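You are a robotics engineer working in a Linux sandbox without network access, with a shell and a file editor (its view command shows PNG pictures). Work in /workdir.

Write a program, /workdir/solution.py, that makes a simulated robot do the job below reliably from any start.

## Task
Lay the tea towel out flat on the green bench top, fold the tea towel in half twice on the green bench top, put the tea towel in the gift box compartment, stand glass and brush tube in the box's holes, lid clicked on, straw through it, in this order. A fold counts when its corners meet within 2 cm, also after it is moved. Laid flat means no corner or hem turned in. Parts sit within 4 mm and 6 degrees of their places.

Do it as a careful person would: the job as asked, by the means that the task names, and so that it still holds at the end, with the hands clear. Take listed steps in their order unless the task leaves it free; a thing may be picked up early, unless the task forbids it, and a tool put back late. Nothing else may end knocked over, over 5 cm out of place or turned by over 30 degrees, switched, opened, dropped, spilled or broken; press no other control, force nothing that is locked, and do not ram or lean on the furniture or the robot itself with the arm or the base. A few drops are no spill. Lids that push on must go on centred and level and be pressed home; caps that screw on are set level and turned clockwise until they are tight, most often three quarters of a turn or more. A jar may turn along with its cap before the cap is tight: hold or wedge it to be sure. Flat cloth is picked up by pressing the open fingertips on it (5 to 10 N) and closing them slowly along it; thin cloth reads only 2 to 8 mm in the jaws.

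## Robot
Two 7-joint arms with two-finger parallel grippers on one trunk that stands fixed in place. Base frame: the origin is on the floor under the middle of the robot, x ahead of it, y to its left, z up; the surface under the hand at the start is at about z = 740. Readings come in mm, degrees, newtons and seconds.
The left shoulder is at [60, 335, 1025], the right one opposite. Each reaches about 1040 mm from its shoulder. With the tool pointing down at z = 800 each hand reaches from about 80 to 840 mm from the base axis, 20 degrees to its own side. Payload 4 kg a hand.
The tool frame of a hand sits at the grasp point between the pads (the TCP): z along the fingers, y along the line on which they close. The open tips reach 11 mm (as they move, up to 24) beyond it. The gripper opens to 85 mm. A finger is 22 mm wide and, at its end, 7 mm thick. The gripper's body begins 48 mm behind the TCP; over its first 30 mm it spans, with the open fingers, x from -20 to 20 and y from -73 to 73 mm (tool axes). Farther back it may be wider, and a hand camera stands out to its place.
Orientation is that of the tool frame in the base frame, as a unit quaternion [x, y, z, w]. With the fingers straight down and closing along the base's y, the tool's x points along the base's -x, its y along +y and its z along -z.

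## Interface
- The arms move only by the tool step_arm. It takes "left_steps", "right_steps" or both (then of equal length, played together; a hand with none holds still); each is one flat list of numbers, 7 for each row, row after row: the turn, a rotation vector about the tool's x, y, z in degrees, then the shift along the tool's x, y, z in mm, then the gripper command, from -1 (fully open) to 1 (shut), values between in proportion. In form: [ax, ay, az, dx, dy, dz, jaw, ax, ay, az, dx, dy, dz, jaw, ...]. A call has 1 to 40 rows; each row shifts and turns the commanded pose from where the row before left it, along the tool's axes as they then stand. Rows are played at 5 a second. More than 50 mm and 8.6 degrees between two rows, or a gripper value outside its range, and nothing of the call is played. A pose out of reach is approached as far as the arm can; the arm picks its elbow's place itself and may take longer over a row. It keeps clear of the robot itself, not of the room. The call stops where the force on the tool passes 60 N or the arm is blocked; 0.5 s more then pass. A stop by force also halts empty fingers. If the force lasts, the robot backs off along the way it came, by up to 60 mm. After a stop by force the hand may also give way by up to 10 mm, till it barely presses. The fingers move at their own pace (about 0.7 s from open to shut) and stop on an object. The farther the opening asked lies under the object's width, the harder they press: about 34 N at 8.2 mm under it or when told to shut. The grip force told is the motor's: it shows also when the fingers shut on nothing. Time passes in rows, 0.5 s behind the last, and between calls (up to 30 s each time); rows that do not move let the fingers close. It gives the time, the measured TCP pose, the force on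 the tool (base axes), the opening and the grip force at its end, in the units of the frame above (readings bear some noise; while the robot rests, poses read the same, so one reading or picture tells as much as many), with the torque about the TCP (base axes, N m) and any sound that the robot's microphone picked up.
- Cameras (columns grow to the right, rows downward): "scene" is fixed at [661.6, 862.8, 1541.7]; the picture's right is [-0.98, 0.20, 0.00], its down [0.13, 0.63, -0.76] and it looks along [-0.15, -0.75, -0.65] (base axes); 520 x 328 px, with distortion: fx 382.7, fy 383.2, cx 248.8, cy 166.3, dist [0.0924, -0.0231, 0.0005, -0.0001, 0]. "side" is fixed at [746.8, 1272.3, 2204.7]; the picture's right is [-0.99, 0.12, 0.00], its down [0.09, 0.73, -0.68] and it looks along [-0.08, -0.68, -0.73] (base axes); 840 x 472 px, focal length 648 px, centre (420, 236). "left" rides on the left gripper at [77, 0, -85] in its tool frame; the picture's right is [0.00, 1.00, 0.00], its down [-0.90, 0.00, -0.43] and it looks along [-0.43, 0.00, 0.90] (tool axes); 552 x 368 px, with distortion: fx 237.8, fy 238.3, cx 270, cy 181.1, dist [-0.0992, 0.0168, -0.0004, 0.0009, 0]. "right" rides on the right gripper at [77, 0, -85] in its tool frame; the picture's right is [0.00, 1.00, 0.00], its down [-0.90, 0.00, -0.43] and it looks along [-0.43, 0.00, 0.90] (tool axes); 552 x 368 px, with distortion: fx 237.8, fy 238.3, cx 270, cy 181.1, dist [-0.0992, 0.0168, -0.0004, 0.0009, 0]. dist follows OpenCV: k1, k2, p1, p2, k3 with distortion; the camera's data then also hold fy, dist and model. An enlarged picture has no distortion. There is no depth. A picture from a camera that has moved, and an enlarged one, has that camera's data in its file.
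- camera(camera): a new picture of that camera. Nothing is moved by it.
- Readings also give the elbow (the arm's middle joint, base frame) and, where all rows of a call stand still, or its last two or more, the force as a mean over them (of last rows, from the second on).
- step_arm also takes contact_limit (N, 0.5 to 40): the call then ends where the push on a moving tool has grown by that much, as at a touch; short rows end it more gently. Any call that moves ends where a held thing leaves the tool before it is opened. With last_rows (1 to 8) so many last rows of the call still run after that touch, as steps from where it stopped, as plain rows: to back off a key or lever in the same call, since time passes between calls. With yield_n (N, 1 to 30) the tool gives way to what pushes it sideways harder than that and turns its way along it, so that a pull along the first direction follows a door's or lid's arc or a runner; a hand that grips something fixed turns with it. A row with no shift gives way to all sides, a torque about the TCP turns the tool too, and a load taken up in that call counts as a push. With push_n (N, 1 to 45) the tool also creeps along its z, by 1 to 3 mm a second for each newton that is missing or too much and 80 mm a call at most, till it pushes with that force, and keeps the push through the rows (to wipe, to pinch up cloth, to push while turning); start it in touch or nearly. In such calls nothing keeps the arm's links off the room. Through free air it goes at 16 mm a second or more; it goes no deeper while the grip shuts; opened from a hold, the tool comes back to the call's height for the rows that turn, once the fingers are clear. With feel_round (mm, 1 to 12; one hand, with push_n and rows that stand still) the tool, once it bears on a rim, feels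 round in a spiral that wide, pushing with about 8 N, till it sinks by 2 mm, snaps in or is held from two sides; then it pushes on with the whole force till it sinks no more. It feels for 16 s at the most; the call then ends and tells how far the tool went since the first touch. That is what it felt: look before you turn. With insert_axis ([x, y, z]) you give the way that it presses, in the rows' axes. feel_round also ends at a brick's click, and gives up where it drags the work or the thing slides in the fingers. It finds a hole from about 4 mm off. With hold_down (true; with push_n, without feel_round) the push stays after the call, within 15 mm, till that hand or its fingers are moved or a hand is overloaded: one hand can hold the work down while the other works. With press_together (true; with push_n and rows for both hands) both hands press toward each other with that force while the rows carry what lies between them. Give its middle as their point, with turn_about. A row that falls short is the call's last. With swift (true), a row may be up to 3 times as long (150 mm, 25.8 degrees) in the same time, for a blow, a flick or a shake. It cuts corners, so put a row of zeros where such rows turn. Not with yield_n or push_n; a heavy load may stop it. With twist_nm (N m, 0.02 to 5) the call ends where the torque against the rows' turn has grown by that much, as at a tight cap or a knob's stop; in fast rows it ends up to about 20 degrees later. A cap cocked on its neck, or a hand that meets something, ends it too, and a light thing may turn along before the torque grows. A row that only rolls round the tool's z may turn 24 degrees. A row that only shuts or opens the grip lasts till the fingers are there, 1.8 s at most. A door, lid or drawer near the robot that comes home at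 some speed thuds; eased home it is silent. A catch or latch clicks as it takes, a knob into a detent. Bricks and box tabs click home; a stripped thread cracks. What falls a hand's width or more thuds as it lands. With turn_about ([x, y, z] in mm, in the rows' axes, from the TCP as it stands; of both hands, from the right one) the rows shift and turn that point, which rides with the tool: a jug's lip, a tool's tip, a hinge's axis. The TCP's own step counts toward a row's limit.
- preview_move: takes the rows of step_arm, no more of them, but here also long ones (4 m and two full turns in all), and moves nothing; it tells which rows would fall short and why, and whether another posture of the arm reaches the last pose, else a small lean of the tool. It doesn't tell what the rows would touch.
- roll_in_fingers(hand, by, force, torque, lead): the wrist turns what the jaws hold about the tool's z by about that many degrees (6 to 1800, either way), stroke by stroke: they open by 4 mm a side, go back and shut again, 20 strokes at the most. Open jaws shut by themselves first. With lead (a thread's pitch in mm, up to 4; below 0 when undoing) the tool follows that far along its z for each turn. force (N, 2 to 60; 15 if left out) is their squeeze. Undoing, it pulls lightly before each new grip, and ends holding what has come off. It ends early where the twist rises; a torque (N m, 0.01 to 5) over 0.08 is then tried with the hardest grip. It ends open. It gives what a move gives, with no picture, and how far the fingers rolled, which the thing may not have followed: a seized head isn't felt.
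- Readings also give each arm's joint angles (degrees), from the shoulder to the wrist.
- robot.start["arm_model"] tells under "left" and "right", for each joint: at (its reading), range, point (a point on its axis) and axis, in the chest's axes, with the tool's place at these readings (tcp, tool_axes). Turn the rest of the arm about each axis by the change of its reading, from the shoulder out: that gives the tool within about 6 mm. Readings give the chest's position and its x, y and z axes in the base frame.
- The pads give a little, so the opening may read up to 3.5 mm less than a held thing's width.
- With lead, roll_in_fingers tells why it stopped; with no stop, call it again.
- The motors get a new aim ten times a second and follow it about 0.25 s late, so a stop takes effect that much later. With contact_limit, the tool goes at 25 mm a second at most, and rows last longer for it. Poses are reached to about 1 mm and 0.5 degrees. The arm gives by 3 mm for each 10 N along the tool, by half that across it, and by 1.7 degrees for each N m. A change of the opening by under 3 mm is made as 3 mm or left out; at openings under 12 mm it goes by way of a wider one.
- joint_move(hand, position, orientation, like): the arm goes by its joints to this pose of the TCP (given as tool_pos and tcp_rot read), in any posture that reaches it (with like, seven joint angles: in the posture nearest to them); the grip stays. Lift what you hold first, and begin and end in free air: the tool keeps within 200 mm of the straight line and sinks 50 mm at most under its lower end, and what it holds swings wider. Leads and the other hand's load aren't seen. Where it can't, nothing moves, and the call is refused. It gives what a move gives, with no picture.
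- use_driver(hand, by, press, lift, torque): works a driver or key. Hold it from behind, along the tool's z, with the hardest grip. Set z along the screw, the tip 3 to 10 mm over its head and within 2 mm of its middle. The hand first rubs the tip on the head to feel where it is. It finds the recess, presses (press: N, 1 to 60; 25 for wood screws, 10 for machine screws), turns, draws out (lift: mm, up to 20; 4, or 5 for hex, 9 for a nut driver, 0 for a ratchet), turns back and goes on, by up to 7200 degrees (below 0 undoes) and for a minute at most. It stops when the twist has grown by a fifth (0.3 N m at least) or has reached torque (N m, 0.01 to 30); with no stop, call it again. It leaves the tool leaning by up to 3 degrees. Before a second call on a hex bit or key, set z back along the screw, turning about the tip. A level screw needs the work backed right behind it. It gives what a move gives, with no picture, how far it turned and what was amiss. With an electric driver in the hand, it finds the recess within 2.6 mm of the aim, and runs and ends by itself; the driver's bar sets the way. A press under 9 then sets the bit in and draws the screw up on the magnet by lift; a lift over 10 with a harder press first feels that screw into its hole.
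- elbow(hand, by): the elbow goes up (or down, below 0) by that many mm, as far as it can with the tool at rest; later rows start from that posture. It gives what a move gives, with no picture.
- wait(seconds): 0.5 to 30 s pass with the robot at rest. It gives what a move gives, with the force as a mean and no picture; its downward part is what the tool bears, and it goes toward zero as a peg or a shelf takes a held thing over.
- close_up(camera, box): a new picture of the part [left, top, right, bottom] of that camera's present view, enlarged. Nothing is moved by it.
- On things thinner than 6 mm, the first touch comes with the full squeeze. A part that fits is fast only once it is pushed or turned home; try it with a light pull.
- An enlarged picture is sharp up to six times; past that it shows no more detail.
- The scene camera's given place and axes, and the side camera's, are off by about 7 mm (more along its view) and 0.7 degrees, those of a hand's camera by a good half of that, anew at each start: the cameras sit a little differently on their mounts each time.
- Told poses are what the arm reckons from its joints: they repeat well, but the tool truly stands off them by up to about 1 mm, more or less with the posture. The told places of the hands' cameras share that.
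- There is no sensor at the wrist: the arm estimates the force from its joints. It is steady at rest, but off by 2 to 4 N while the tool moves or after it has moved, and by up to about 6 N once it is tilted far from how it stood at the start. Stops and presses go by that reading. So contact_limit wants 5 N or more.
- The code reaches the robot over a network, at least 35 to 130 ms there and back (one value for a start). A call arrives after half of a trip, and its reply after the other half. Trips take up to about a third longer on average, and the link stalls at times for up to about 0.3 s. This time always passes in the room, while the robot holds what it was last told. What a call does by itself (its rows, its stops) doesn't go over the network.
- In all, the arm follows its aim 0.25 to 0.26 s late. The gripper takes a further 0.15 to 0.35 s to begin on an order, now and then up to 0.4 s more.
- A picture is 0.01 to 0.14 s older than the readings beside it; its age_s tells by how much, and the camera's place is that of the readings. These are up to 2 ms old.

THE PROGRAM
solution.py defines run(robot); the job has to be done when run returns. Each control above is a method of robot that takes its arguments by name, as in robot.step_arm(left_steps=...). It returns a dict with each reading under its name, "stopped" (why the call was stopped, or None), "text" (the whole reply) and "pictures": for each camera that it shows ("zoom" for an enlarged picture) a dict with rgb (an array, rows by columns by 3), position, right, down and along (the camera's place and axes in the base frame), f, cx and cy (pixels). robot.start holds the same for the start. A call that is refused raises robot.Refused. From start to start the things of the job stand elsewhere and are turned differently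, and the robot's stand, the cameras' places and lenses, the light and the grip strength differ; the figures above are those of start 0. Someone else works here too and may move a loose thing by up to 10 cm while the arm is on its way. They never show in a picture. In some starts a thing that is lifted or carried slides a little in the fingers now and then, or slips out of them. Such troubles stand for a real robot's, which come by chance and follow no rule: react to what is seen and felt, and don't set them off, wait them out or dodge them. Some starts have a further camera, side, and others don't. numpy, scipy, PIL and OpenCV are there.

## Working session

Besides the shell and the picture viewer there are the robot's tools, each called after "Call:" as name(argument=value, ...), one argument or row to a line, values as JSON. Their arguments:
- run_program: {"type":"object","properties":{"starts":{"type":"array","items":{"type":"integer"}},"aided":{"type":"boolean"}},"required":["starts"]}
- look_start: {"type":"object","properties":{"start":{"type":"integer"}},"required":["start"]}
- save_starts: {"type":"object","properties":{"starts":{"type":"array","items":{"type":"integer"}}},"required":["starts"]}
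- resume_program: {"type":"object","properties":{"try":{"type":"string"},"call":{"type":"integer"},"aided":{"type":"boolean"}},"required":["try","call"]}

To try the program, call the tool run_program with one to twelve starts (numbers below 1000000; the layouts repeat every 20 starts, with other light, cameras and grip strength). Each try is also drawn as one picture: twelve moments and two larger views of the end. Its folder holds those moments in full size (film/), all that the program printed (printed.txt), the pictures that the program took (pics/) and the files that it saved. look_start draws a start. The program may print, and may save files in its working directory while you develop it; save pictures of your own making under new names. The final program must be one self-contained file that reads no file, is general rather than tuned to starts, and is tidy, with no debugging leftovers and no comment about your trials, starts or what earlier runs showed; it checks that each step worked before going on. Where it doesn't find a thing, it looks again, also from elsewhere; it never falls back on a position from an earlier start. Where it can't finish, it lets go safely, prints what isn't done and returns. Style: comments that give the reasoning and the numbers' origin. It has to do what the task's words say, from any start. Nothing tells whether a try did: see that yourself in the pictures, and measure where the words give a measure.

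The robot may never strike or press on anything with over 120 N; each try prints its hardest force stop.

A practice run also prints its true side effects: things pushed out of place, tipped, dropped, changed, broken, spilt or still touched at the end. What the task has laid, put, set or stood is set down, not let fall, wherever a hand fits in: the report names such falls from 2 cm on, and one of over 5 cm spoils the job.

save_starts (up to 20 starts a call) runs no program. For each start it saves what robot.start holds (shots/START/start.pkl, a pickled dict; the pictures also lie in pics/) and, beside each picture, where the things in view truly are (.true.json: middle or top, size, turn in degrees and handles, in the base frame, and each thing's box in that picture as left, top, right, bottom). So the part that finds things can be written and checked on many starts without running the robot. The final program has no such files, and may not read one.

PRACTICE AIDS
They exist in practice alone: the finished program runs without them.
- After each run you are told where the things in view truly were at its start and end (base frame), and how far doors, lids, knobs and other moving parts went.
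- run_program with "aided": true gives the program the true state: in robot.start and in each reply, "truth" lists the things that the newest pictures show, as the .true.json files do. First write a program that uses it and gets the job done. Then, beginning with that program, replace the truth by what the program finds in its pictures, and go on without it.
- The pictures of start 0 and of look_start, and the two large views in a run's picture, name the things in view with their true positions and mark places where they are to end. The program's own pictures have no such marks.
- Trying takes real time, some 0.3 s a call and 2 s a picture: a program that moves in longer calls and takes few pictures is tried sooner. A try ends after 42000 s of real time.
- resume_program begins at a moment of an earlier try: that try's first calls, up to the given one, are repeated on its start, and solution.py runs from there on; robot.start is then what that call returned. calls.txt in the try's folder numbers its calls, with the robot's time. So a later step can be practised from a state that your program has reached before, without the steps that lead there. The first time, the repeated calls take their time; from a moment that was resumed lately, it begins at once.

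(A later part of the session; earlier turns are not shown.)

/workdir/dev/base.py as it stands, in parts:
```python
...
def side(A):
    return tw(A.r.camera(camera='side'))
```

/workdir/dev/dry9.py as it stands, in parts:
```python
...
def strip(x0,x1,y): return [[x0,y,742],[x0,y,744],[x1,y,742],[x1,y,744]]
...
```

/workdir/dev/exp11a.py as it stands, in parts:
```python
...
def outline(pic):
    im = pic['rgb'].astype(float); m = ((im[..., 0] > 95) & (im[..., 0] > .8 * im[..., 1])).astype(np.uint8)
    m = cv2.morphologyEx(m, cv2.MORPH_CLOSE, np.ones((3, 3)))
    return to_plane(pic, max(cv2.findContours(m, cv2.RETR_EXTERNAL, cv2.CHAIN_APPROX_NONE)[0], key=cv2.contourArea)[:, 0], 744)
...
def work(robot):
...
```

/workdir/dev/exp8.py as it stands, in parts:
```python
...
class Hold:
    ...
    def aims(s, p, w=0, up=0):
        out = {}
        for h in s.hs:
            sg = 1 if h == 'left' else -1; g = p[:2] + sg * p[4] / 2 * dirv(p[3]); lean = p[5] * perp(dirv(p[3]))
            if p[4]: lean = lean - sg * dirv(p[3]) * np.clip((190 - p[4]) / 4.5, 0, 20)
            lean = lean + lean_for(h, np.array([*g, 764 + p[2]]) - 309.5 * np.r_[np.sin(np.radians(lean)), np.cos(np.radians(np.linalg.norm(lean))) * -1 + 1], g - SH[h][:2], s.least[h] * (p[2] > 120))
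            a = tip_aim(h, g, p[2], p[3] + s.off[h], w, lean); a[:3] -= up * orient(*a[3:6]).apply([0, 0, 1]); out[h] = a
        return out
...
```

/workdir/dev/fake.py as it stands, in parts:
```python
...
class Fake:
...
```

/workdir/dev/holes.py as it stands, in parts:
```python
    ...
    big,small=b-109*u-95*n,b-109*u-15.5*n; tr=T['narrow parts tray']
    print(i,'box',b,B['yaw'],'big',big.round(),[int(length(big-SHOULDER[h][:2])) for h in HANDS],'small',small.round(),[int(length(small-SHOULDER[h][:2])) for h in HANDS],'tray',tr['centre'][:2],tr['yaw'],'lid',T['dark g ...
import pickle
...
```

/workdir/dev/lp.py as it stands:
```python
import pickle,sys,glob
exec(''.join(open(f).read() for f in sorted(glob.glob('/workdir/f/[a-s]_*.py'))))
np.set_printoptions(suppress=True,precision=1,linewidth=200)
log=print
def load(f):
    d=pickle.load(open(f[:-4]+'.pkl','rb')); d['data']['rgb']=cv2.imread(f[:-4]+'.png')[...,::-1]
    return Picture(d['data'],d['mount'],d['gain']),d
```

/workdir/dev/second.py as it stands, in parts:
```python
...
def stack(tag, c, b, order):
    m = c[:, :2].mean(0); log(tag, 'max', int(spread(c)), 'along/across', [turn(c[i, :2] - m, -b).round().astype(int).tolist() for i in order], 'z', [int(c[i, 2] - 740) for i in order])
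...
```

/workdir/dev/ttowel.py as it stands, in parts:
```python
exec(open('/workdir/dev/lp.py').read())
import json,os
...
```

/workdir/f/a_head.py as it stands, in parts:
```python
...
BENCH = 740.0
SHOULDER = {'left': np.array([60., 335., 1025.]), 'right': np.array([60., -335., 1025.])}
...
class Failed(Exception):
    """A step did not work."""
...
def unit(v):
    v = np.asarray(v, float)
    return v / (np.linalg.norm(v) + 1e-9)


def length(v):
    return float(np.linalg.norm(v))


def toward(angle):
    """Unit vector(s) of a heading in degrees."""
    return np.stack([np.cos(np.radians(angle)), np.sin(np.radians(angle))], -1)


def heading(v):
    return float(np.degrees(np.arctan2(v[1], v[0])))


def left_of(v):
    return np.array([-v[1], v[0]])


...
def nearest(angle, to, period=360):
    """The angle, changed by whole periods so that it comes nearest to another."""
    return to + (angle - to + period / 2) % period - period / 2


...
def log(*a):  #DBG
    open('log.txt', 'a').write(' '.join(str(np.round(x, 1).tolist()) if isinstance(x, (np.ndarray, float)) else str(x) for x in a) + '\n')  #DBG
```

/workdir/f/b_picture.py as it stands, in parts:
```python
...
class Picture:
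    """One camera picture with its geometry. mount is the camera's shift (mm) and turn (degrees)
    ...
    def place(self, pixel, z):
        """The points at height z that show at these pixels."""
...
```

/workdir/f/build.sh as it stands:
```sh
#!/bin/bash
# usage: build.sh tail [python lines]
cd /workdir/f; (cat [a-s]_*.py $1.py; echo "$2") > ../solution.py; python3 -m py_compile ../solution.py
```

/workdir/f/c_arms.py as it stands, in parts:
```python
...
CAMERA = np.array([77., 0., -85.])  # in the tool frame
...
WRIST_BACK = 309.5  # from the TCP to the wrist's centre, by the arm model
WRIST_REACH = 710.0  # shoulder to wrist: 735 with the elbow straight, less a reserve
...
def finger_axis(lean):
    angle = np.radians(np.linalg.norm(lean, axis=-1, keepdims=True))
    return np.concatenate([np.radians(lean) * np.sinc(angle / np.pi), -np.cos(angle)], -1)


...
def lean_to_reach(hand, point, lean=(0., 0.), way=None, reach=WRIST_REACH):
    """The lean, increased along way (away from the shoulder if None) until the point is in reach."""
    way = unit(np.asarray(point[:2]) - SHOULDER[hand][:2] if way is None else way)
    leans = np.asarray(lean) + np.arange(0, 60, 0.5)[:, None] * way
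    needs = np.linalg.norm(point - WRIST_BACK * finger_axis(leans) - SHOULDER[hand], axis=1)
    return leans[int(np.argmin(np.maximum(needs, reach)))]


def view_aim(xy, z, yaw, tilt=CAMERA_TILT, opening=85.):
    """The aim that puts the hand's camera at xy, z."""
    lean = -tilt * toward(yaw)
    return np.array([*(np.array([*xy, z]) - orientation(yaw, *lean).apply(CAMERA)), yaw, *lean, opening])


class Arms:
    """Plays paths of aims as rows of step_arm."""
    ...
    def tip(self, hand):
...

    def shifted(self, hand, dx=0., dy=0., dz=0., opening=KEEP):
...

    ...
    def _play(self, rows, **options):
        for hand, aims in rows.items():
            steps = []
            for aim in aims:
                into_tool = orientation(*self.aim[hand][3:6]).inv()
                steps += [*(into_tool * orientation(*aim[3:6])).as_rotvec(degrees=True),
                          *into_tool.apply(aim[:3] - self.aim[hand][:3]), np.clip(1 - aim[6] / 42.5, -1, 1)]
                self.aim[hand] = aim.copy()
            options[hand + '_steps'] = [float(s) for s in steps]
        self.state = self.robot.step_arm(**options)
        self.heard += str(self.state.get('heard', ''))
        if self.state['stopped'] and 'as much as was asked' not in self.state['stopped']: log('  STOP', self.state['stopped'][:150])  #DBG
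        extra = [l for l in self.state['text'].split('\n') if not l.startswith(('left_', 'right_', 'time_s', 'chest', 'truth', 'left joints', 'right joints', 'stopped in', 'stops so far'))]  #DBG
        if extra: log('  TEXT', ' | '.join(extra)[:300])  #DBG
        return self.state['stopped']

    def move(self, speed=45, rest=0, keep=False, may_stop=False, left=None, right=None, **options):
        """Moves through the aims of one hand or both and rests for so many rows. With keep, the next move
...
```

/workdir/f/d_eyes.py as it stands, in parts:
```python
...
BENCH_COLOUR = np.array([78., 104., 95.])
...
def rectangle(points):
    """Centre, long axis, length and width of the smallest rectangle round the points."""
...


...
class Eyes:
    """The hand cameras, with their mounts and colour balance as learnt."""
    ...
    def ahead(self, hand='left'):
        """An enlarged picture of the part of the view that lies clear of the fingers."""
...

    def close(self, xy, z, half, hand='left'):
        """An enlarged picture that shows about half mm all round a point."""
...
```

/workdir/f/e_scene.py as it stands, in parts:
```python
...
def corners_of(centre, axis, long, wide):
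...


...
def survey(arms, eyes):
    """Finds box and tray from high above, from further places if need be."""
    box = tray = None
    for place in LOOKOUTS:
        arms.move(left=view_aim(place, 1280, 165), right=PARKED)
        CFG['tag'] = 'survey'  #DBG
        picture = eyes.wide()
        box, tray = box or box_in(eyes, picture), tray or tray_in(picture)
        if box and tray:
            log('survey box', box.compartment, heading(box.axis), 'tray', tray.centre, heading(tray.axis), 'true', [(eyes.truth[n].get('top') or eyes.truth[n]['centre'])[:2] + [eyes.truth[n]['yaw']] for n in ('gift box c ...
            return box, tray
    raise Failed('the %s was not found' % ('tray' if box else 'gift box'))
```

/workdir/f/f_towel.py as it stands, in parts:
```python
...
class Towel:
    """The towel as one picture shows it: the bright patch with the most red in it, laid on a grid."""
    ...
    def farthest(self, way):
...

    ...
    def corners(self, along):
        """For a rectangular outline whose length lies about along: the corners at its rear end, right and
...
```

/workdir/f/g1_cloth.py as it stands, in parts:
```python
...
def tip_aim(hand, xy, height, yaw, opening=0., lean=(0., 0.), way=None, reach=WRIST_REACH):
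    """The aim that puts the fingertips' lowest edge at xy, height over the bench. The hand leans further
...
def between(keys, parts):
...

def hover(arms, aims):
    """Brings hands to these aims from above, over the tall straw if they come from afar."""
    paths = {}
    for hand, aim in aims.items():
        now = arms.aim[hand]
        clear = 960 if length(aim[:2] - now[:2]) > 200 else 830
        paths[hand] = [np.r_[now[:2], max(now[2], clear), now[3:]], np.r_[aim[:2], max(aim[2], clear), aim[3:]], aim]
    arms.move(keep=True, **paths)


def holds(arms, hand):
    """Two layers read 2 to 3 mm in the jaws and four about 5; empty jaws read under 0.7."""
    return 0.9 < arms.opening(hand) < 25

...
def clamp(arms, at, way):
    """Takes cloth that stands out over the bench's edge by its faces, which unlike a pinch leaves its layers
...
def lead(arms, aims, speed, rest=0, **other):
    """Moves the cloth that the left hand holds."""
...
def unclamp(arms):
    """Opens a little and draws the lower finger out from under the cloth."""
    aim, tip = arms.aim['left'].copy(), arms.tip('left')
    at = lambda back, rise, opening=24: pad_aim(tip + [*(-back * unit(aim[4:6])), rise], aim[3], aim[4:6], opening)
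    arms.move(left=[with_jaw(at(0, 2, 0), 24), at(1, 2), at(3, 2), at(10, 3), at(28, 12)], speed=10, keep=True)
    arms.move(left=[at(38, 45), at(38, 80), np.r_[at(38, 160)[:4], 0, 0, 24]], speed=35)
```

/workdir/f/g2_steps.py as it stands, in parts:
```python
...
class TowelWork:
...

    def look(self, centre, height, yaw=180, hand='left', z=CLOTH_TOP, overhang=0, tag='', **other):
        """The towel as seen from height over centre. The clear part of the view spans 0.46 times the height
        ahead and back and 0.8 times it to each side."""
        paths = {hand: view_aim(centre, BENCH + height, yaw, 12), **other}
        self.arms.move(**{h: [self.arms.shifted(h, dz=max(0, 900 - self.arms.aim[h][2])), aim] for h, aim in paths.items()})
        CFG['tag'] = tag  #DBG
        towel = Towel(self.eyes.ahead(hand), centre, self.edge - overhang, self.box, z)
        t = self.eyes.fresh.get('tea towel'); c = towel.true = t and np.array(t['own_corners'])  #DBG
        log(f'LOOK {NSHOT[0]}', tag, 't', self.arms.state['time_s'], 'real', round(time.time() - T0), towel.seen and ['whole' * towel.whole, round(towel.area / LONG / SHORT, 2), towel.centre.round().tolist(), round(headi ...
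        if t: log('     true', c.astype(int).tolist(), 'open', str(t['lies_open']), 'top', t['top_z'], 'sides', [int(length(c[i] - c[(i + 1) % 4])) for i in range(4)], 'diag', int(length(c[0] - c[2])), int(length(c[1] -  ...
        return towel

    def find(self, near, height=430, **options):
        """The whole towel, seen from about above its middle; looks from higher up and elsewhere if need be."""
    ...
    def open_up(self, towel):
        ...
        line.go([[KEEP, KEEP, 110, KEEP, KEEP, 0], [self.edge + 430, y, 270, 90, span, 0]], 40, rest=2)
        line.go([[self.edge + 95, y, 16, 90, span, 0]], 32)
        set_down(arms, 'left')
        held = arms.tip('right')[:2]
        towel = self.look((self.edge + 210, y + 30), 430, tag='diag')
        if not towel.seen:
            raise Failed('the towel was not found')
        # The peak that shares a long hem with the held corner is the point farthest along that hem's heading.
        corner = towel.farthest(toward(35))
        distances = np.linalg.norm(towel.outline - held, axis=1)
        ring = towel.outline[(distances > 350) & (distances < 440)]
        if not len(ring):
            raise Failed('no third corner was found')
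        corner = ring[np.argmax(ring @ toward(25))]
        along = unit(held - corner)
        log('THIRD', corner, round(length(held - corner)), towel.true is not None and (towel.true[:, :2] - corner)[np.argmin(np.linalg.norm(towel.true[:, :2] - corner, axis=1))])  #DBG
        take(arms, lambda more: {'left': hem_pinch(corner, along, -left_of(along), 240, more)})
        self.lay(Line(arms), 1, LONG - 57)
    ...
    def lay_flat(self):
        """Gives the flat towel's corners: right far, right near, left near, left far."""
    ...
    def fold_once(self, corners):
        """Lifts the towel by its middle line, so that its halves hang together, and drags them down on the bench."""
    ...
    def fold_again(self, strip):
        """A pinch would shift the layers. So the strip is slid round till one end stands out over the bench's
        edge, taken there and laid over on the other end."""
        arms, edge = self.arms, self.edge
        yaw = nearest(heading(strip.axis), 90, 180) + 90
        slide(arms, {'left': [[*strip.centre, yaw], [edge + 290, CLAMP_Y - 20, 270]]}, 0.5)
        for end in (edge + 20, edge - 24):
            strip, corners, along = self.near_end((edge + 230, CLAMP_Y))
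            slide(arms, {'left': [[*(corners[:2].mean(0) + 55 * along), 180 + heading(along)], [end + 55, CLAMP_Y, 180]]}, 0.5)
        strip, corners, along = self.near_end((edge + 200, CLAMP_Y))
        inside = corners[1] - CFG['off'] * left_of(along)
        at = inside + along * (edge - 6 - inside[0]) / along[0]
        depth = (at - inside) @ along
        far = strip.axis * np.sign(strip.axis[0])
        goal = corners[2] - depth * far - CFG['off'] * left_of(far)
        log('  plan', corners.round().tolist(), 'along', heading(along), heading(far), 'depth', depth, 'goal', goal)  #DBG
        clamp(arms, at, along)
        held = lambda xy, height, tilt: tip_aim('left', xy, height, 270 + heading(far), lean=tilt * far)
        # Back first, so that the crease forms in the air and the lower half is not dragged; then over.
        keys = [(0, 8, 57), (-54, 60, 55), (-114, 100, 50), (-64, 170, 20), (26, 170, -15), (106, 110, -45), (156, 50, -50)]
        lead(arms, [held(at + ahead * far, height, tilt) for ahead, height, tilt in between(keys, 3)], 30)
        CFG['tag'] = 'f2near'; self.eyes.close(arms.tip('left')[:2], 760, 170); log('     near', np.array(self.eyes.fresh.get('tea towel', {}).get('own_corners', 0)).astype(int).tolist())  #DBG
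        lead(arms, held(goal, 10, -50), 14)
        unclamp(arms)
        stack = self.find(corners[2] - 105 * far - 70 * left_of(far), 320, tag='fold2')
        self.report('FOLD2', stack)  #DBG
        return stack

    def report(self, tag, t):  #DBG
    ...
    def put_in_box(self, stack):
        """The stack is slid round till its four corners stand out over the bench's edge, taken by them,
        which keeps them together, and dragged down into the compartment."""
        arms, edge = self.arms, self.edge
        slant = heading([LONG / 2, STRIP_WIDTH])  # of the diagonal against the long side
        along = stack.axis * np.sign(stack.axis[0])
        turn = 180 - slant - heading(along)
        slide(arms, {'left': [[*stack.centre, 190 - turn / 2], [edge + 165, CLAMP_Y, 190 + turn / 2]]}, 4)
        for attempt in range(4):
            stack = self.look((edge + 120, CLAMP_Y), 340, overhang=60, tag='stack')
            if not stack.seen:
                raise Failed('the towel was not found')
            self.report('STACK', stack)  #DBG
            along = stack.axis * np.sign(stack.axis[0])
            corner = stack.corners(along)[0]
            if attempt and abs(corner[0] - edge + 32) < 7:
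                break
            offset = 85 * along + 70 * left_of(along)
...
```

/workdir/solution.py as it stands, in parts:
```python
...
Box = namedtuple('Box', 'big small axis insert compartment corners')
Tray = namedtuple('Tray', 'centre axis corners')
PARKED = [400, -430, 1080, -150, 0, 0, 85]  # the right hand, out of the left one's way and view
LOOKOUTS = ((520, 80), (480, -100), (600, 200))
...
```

```bash
cd /workdir; cat > dev/dryc.py <<'E'
"""dry run of the cloth steps: scripted towel shapes, IK reach check"""
import os,sys; os.makedirs('/tmp/dry',exist_ok=True); os.chdir('/tmp/dry')
exec(open('/workdir/dev/lp.py').read())
sys.path.insert(0,'/workdir/dev'); import fake
L=int(sys.argv[1]); R=fake.Fake(L); T=R.T; XE=T['green bench top']['top'][0]-400
if len(sys.argv)>2: log=lambda *a:None
K=np.array(T['gift box compartment']['top'][:2]); ax=unit(K-T['gift box']['centre'][:2]); ins=K-145*ax
box=Box(ins,ins,ax,ins,K,corners_of(ins+109*ax,ax,300,290)); tc=np.array(T['narrow parts tray']['centre'][:2]); tray=Tray(tc,-Y,corners_of(tc,-Y,280,95))
survey=lambda a,e:(a.move(left=view_aim(LOOKOUTS[0],1280,165),right=PARKED),(box,tray))[1]
cnt={}
def shape(tag):
    n=cnt[tag]=cnt.get(tag,0)+1; y=work.y0+217 if tag!='edge' else 0
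    if tag=='edge': return (900,900),0,10,10
    if tag=='state': return ((XE+180,450),30,250,120) if n==1 else ((XE+200,y),92,435,290)
    if tag=='tail':
        t=arms.tip('left')[:2]; return t-240*toward(55),55,480,25
    if tag=='diag': return (XE+140,y),90,400,150
    if tag=='fold1': return (XE+250,y),91,435,141
    if tag=='strip': return ([XE+290,XE+237,XE+194][n-1],640),2,435,141
    if tag=='fold2': return (XE+150,640),1,217,141
    if tag=='stack': return ([XE+165,XE+96][n-1],640),-33,217,141
    return K,0,217,141
def close_up(camera,box):
    p,Rr=R.p[camera]; c,s=toward(25.5); A=Rr.apply([[0,1,0],[-c,0,-s],[-s,0,c]]); k=552/(box[2]-box[0])
    d=dict(position=p+Rr.apply(CAMERA),right=A[0],down=A[1],along=A[2],f=238*k,cx=(270-box[0])*k,cy=(181-box[1])*k)
    H=int((box[3]-box[1])*k); P=Picture(d).place(np.stack(np.meshgrid(np.arange(552)+.5,np.arange(H)+.5),-1),742)
    m,a,l,w=shape(CFG.get('tag')); u,v=np.abs((P-m)@toward(a)),np.abs((P-m)@toward(a+90))
    im=np.where((P[...,0]>XE)[...,None],BENCH_COLOUR,[50,52,55]); on=(u<l/2)&(v<w/2); im[on]=200
    im[on&((abs(l/2-u-30)<3)|(abs(w/2-v-23)<4))]=[150,55,55]; d['rgb']=im.astype(np.uint8)
    return dict(pictures={'zoom':d})
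R.close_up=close_up; R.st['stopped']=None; R.st['text']=''
CFG.update(styles=['press','wide14','wide28','tilt','loose','high'],spare=3,shake=1,off=55)
arms=Arms(R); eyes=Eyes(arms); survey(arms,eyes); work=TowelWork(arms,eyes,box,tray)
work.put_in_box(work.fold_again(work.fold_once(work.lay_flat())))
print('done',R.st['time_s'])
E
time python3 dev/dryc.py 2 2>&1 | cut -c1-220
```

```text
Traceback (most recent call last):
  File "/workdir/dev/dryc.py", line 8, in <module>
    box=Box(ins,ins,ax,ins,K,corners_of(ins+109*ax,ax,300,290)); tc=np.array(T['narrow parts tray']['centre'][:2]); tray=Tray(tc,-Y,corners_of(tc,-Y,280,95))
                                                                                                                                  ^
NameError: name 'Y' is not defined
real	0m0.477s
user	0m0.543s
sys	0m0.066s
```

```bash
cd /workdir; mv f/g1_cloth.py f/g_cloth.py; mv f/g2_steps.py f/g_steps.py; time python3 dev/dryc.py 2 2>&1 | cut -c1-220
```

```text
  TEXT 
  TEXT 
edge 229.5 y0 340.53518805838416
  TEXT 
LOOK 2 state t 12.0 real 0 ['whole', np.float64(0.24), [410.0, 450.0], 30, 251, 121]
STATE 0.24 patches [501, 499, 506, 501] sides [118, 245, 119, 248] skew 1
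  TEXT 
  TEXT 
  TEXT 
  TEXT 
  PINCH left OK [527.2 466. ] yaw 165 W 58 lean [0. 0.] F 0.0 w 3
  TEXT 
  TEXT 
  TEXT 
unreachable right [402. 404. 971.] 26.0 [ 66.  71.  -1.   2.   5.  88. -14.]
  TEXT 
LOOK 3 tail t 32.6 real 1 False
Traceback (most recent call last):
  File "/workdir/dev/dryc.py", line 34, in <module>
    work.put_in_box(work.fold_again(work.fold_once(work.lay_flat())))
                                                   ~~~~~~~~~~~~~^^
  File "<string>", line 963, in lay_flat
  File "<string>", line 883, in open_up
  File "<string>", line 875, in draw_out
Failed: the towel's tail was not found
real	0m1.294s
user	0m1.392s
sys	0m0.068s
```

```bash
cd /workdir; python3 - <<'E'
p='f/g_steps.py'; s=open(p).read()
s=s.replace('''z=CLOTH_TOP, overhang=0, tag='', **other):
        """The towel as seen from height over centre. The clear part of the view spans 0.46 times the height
        ahead and back and 0.8 times it to each side."""
        paths = {hand: view_aim(centre, BENCH + height, yaw, 12), **other}
''','''z=CLOTH_TOP, overhang=0, tag='', **other):
        """The towel as seen from height over centre. Leaned by 12 degrees, the clear part of the view spans 0.46
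        times the height ahead and back and 0.8 times it to each side. For reach, the hand looks on from further back."""
        for tilt in range(12, 40, 3):
            aim = view_aim(centre + height * np.tan(np.radians(tilt - 12)) * toward(yaw), BENCH + height, yaw, tilt)
            if length(aim[:3] - WRIST_BACK * finger_axis(aim[4:6]) - SHOULDER[hand]) < WRIST_REACH - 15:
                break
        paths = {hand: aim, **other}
''')
open(p,'w').write(s)
p='f/c_arms.py'; s=open(p).read()
s=s.replace("if not l.startswith((","if l and not l.startswith((")
open(p,'w').write(s)
E
sed -i 's/55,480,25/55,480,70/' dev/dryc.py; sed -i "s/round(towel.area \/ LONG \/ SHORT, 2), towel.centre/round(float(towel.area) \/ LONG \/ SHORT, 2), towel.centre/" f/g_steps.py; time python3 dev/dryc.py 2 2>&1 | cut -c1-220
```

```text
edge 229.5 y0 340.53518805838416
LOOK 2 state t 12.0 real 0 ['whole', 0.24, [410.0, 450.0], 30, 251, 121]
STATE 0.24 patches [501, 499, 506, 501] sides [118, 245, 119, 248] skew 1
  PINCH left OK [527.2 466. ] yaw 165 W 58 lean [0. 0.] F 0.0 w 3
LOOK 3 tail t 32.4 real 1 ['', 0.11, [500.0, 487.0], 55, 197, 71]
LONG 482 [415.7 426.3]
  PINCH right OK [428.9 442.6] yaw -129 W 58 lean [17.3 21.3] F 0.0 w 3
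LOOK 4 diag t 50.99999999999999 real 1 ['whole', 0.48, [370.0, 557.0], 90, 399, 150]
THIRD [444. 740.] 439 False
  PINCH left OK [418.2 722.4] yaw 254 W 52 lean [-1.9  0.5] F 0.0 w 3
style press
LOOK 5 state t 73.0 real 2 ['whole', 1.0, [430.0, 558.0], 92, 435, 290]
STATE 1.0 patches [506, 492, 488, 488] sides [288, 432, 288, 432] skew -1
unreachable right [317. 344. 963.] 3.0 [ 69.  70. -24.   2.  24. 103.  18.]
  PINCH right OK [312.2 360.7] yaw -88 W 52 lean [1.8 5.1] F 0.0 w 3
  PINCH left OK [298.8 744.7] yaw 272 W 52 lean [2.  0.1] F 0.0 w 3
style wide14
LOOK 6 state t 96.2 real 3 ['whole', 1.0, [430.0, 558.0], 92, 436, 291]
STATE 1.0 patches [508, 490, 486, 488] sides [286, 432, 289, 432] skew -1
  PINCH right OK [560.3 369.9] yaw -88 W 52 lean [-3.1 34.9] F 0.0 w 3
  PINCH left OK [548.3 753.9] yaw 272 W 52 lean [-2.  -0.1] F 0.0 w 3
style wide28
LOOK 7 state t 119.4 real 4 ['whole', 1.0, [430.0, 558.0], 92, 436, 290]
STATE 1.0 patches [508, 492, 486, 488] sides [286, 432, 288, 432] skew 0
  PINCH right OK [436.9 363.3] yaw -88 W 46 lean [-0.6 16. ] F 0.0 w 3
  PINCH left OK [422.8 751.3] yaw 272 W 46 lean [ 0. -0.] F 0.0 w 3
LOOK 8 fold1 t 139.00000000000003 real 5 ['whole', 0.49, [480.0, 557.0], 91, 435, 142]
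FOLD1 [434, 138, 434, 140] False
  slide [[[480.0, 557.0, 181.0], [520.0, 620.0, 270.0]]] F [np.float64(0.0)] [[0.0, 0.0, 0.0]]
LOOK 9 strip t 150.80000000000004 real 5 ['whole', 0.49, [520.0, 640.0], 2, 435, 142]
  slide [[[358.0, 634.0, 182.0], [304.0, 640.0, 180.0]]] F [np.float64(0.0)] [[0.0, 0.0, 0.0]]
LOOK 10 strip t 161.60000000000005 real 5 ['whole', 0.49, [467.0, 640.0], 2, 435, 142]
  slide [[[305.0, 634.0, 182.0], [260.0, 640.0, 180.0]]] F [np.float64(0.0)] [[0.0, 0.0, 0.0]]
LOOK 11 strip t 172.40000000000006 real 5 ['whole', 0.49, [424.0, 640.0], 2, 435, 142]
  plan [[210.0, 562.0], [204.0, 702.0], [638.0, 716.0], [642.0, 578.0]] along 1.847610354423523 1.9749338626861574 depth 17.23568933314312 goal [622.7 660.9]
  CLAMP 3 [0. 0. 0.] [-122, 61, -15, 126, -68, 42, 91]
     near 0
LOOK 13 fold2 t 198.60000000000002 real 6 ['', 0.11, [442.0, 641.0], 90, 141, 94]
LOOK 14 fold2 t 200.00000000000003 real 6 ['', 0.21, [394.0, 640.0], 1, 189, 142]
LOOK 15 fold2 t 202.00000000000003 real 6 ['', 0.22, [392.0, 640.0], 1, 195, 142]
LOOK 16 fold2 t 203.60000000000002 real 6 ['whole', 0.24, [380.0, 640.0], 1, 217, 142]
FOLD2 [215, 140, 215, 140] False
  slide [[[380.0, 640.0, 117.0], [394.0, 640.0, 263.0]]] F [np.float64(0.0)] [[0.0, 0.0, 0.0]]
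LOOK 17 stack t 219.80000000000004 real 7 ['', 0.24, [395.0, 640.0], 147, 217, 141]
STACK [215, 139, 183, 144] False
  slide [[[376.0, 652.0, 147.0], [305.0, 652.0, 147.0]]] F [np.float64(0.0)] [[0.0, 0.0, 0.0]]
LOOK 18 stack t 229.20000000000005 real 7 ['', 0.24, [326.0, 640.0], 147, 217, 141]
STACK [213, 140, 215, 140] False
  carry grip [-85.3 -57. ] way -13.168935099341214 side 1 yaw 256.8310649006588 end [564.  108.2]
  CLAMP 3 [0. 0. 0.] [-102, 59, 11, 126, -76, 64, 100]
  laid [43, 42, 21, 121, 16, -14, -125] [0. 0. 0.]
LOOK 19 box t 264.20000000000005 real 8 ['whole', 0.23, [649.0, 103.0], 180, 210, 136]
BOX [208, 135, 208, 135] False
done 264.20000000000005
real	0m8.368s
user	0m8.304s
sys	0m0.241s
```

```bash
cd /workdir; python3 - <<'E'
p='f/g_cloth.py'; s=open(p).read()
s=s.replace('''def hover(arms, aims):
    """Brings hands to these aims from above, over the tall straw if they come from afar."""
    paths = {}
    for hand, aim in aims.items():
        now = arms.aim[hand]
        clear = 960 if length(aim[:2] - now[:2]) > 200 else 830
        paths[hand] = [np.r_[now[:2], max(now[2], clear), now[3:]], np.r_[aim[:2], max(aim[2], clear), aim[3:]], aim]
    arms.move(keep=True, **paths)
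''','''def hover(arms, aims):
    """Brings hands to these aims from above; if they come from afar, then over the height of the straw."""
    def raised(hand, aim, z):
        point = np.r_[aim[:2], max(aim[2], z)]
        return np.r_[point, aim[3], lean_to_reach(hand, point, aim[4:6], reach=725), aim[6]]

    paths = {}
    for hand, aim in aims.items():
        now = arms.aim[hand]
        clear = 950 if length(aim[:2] - now[:2]) > 200 and min(aim[1], now[1]) < 280 else 810
        paths[hand] = [raised(hand, now, clear), raised(hand, aim, clear), aim]
    arms.move(keep=True, **paths)
''')
open(p,'w').write(s)
p='f/g_steps.py'; s=open(p).read()
s=s.replace('''        paths = {hand: aim, **other}
        self.arms.move(**{h: [self.arms.shifted(h, dz=max(0, 900 - self.arms.aim[h][2])), aim] for h, aim in paths.items()})
        CFG['tag'] = tag  #DBG
        towel = Towel(self.eyes.ahead(hand), centre, self.edge - overhang, self.box, z)
''','''        hover(self.arms, {hand: aim, **other})
        CFG['tag'] = tag  #DBG
        towel = Towel(self.eyes.ahead(hand), centre, self.edge - overhang, self.box, z)
''')
a=s.index("        far = strip.axis * np.sign(strip.axis[0])\n"); b=s.index("        self.report('FOLD2'")
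s=s[:a]+'''        log('  plan', corners.round().tolist(), 'along', heading(along), 'depth', depth)  #DBG
        clamp(arms, at, along)
        held = lambda xy, height, tilt: tip_aim('left', xy, height, 270 + heading(along), lean=tilt * along)
        arc = lambda keys: [held(at + ahead * along, height, tilt) for ahead, height, tilt in between(keys, 3)]
        # First back, which draws the other end within reach of a hand that points toward the robot.
        lead(arms, arc([(0, 8, 57), (-54, 60, 55), (-114, 100, 50), (-64, 170, 20), (-12, 170, 0)]), 30, rest=1)
        CFG['tag'] = 'far'  #DBG
        rest = Towel(self.eyes.close(at + 230 * along, CLOTH_TOP, 150), at + 230 * along, edge + 110)
        if not rest.seen:
            raise Failed("the strip's other end was not found")
        axis = rectangle(rest.outline[rest.outline[:, 0] > rest.outline[:, 0].max() - 110])[1]
        far = toward(nearest(heading(axis), 0, 90))
        corner = rest.farthest(far + left_of(far))
        goal = corner - depth * far - CFG['off'] * left_of(far)
        log('  far', corner, heading(far), 'goal', goal, np.array(self.eyes.fresh.get('tea towel', {}).get('own_corners', 0)).astype(int).tolist())  #DBG
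        lead(arms, arc([(-12, 170, 0), (26, 170, -15), (106, 110, -45), (156, 50, -50)]), 30)
        along = far
        lead(arms, held(goal, 10, -50), 14)
        CFG['tag'] = 'f2over'; self.eyes.close(arms.tip('left')[:2], 750, 130); log('     over', np.array(self.eyes.fresh.get('tea towel', {}).get('own_corners', 0)).astype(int).tolist())  #DBG
        unclamp(arms)
        stack = self.find(corner - 105 * far - 70 * left_of(far), 350, tag='fold2')
'''+s[b:]
s=s.replace("stack = self.look((edge + 120, CLAMP_Y), 340, overhang=60, tag='stack')","stack = self.look((edge + (100 if attempt else 165), CLAMP_Y), 370, overhang=60, tag='stack')")
s=s.replace("        corner = towel.farthest(toward(35))\n","")
open(p,'w').write(s)
p='dev/dryc.py'; s=open(p).read()
s=s.replace("    if tag=='fold2'","    if tag in('far','f2over'): return (XE+100,640),1,300,141\n    if tag=='fold2'")
open(p,'w').write(s)
E
python3 dev/dryc.py 2 2>&1 | cut -c1-220 | tail -22; for L in 4 8 10 15 6; do echo L $L; python3 dev/dryc.py $L q 2>&1 | cut -c1-220; done
```

```text
LOOK 10 strip t 162.8 real 6 ['whole', 0.49, [467.0, 640.0], 2, 435, 142]
  slide [[[305.0, 634.0, 182.0], [260.0, 640.0, 180.0]]] F [np.float64(0.0)] [[0.0, 0.0, 0.0]]
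LOOK 11 strip t 173.60000000000002 real 6 ['whole', 0.49, [424.0, 640.0], 2, 435, 142]
  plan [[210.0, 562.0], [204.0, 702.0], [638.0, 716.0], [642.0, 578.0]] along 1.9091525077819826 depth 17.177219220709596
  CLAMP 3 [0. 0. 0.] [-136, 67, -34, 125, -50, 25, 74]
  far [477.4 713.3] 0.9877604842185975 goal [461.1 658. ] 0
     over 0
unreachable left [499. 657. 793.] 10.0 [-22.  83.  25.  19.   1. 117. -56.]
LOOK 14 fold2 t 199.20000000000002 real 7 ['whole', 0.24, [380.0, 640.0], 1, 216, 142]
FOLD2 [216, 138, 215, 140] False
  slide [[[380.0, 640.0, 117.0], [394.0, 640.0, 263.0]]] F [np.float64(0.0)] [[0.0, 0.0, 0.0]]
LOOK 15 stack t 215.40000000000003 real 7 ['whole', 0.24, [395.0, 640.0], 147, 217, 142]
STACK [215, 139, 216, 140] False
  slide [[[376.0, 652.0, 147.0], [305.0, 652.0, 147.0]]] F [np.float64(0.0)] [[0.0, 0.0, 0.0]]
LOOK 16 stack t 224.80000000000004 real 7 ['whole', 0.24, [326.0, 640.0], 147, 217, 142]
STACK [216, 140, 215, 139] False
  carry grip [-85.9 -55.8] way -13.168935099341214 side 1 yaw 256.8310649006588 end [564.5 109.4]
  CLAMP 3 [0. 0. 0.] [27, -80, 126, 127, 19, 18, 9]
  laid [72, 64, 70, 122, -114, 47, -11] [0. 0. 0.]
LOOK 17 box t 260.0 real 8 ['whole', 0.23, [649.0, 103.0], 180, 210, 136]
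BOX [208, 135, 208, 135] False
done 260.0
L 4
unreachable left [544. 649. 793.] 3.0 [-21.  85.  25.  11.   0. 117. -60.]
done 263.8
L 8
unreachable left [499. 656. 793.] 10.0 [-22.  83.  25.  19.   1. 117. -56.]
done 261.40000000000003
L 10
unreachable left [499. 656. 793.] 10.0 [-22.  83.  25.  19.   1. 117. -56.]
done 265.4
L 15
unreachable left [498. 656. 793.] 11.0 [-22.  83.  26.  20.   1. 117. -55.]
unreachable left [ 752.   43. 1009.] 18.0 [175. -65.  93.  52.  75.  79.  73.]
unreachable left [ 752.   43. 1009.] 18.0 [175. -65.  93.  52.  75.  79.  73.]
unreachable left [691.  80. 991.] 5.0 [175. -64.  93.  52.  71.  91.  73.]
done 263.6
L 6
unreachable left [499. 657. 793.] 10.0 [-22.  83.  25.  19.   1. 117. -56.]
unreachable left [458.  34. 949.] 20.0 [   4.   80. -118.   88.  -97. -117.  175.]
done 263.00000000000006
```

```bash
cd /workdir; python3 - <<'E'
p='f/g_cloth.py'; s=open(p).read()
s=s.replace('''    arms.move(left=[at(38, 45), at(38, 80), np.r_[at(38, 160)[:4], 0, 0, 24]], speed=35)
''','''    xy, height = arms.tip('left')[:2], arms.tip('left')[2] - BENCH
    arms.move(left=[tip_aim('left', xy, height + up, aim[3], 24, share * aim[4:6]) for up, share in ((40, 0.8), (130, 0))], speed=35)
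''')
s=s.replace("at(10, 3), at(28, 12)], speed=10","at(10, 3), at(26, 12)], speed=10")
open(p,'w').write(s)
E
python3 dev/dryc.py 8 q 2>&1 | cut -c1-220; f/build.sh t_cloth
```

```text
unreachable left [497. 656. 793.] 9.0 [-22.  83.  25.  20.   1. 117. -56.]
done 260.40000000000003
```

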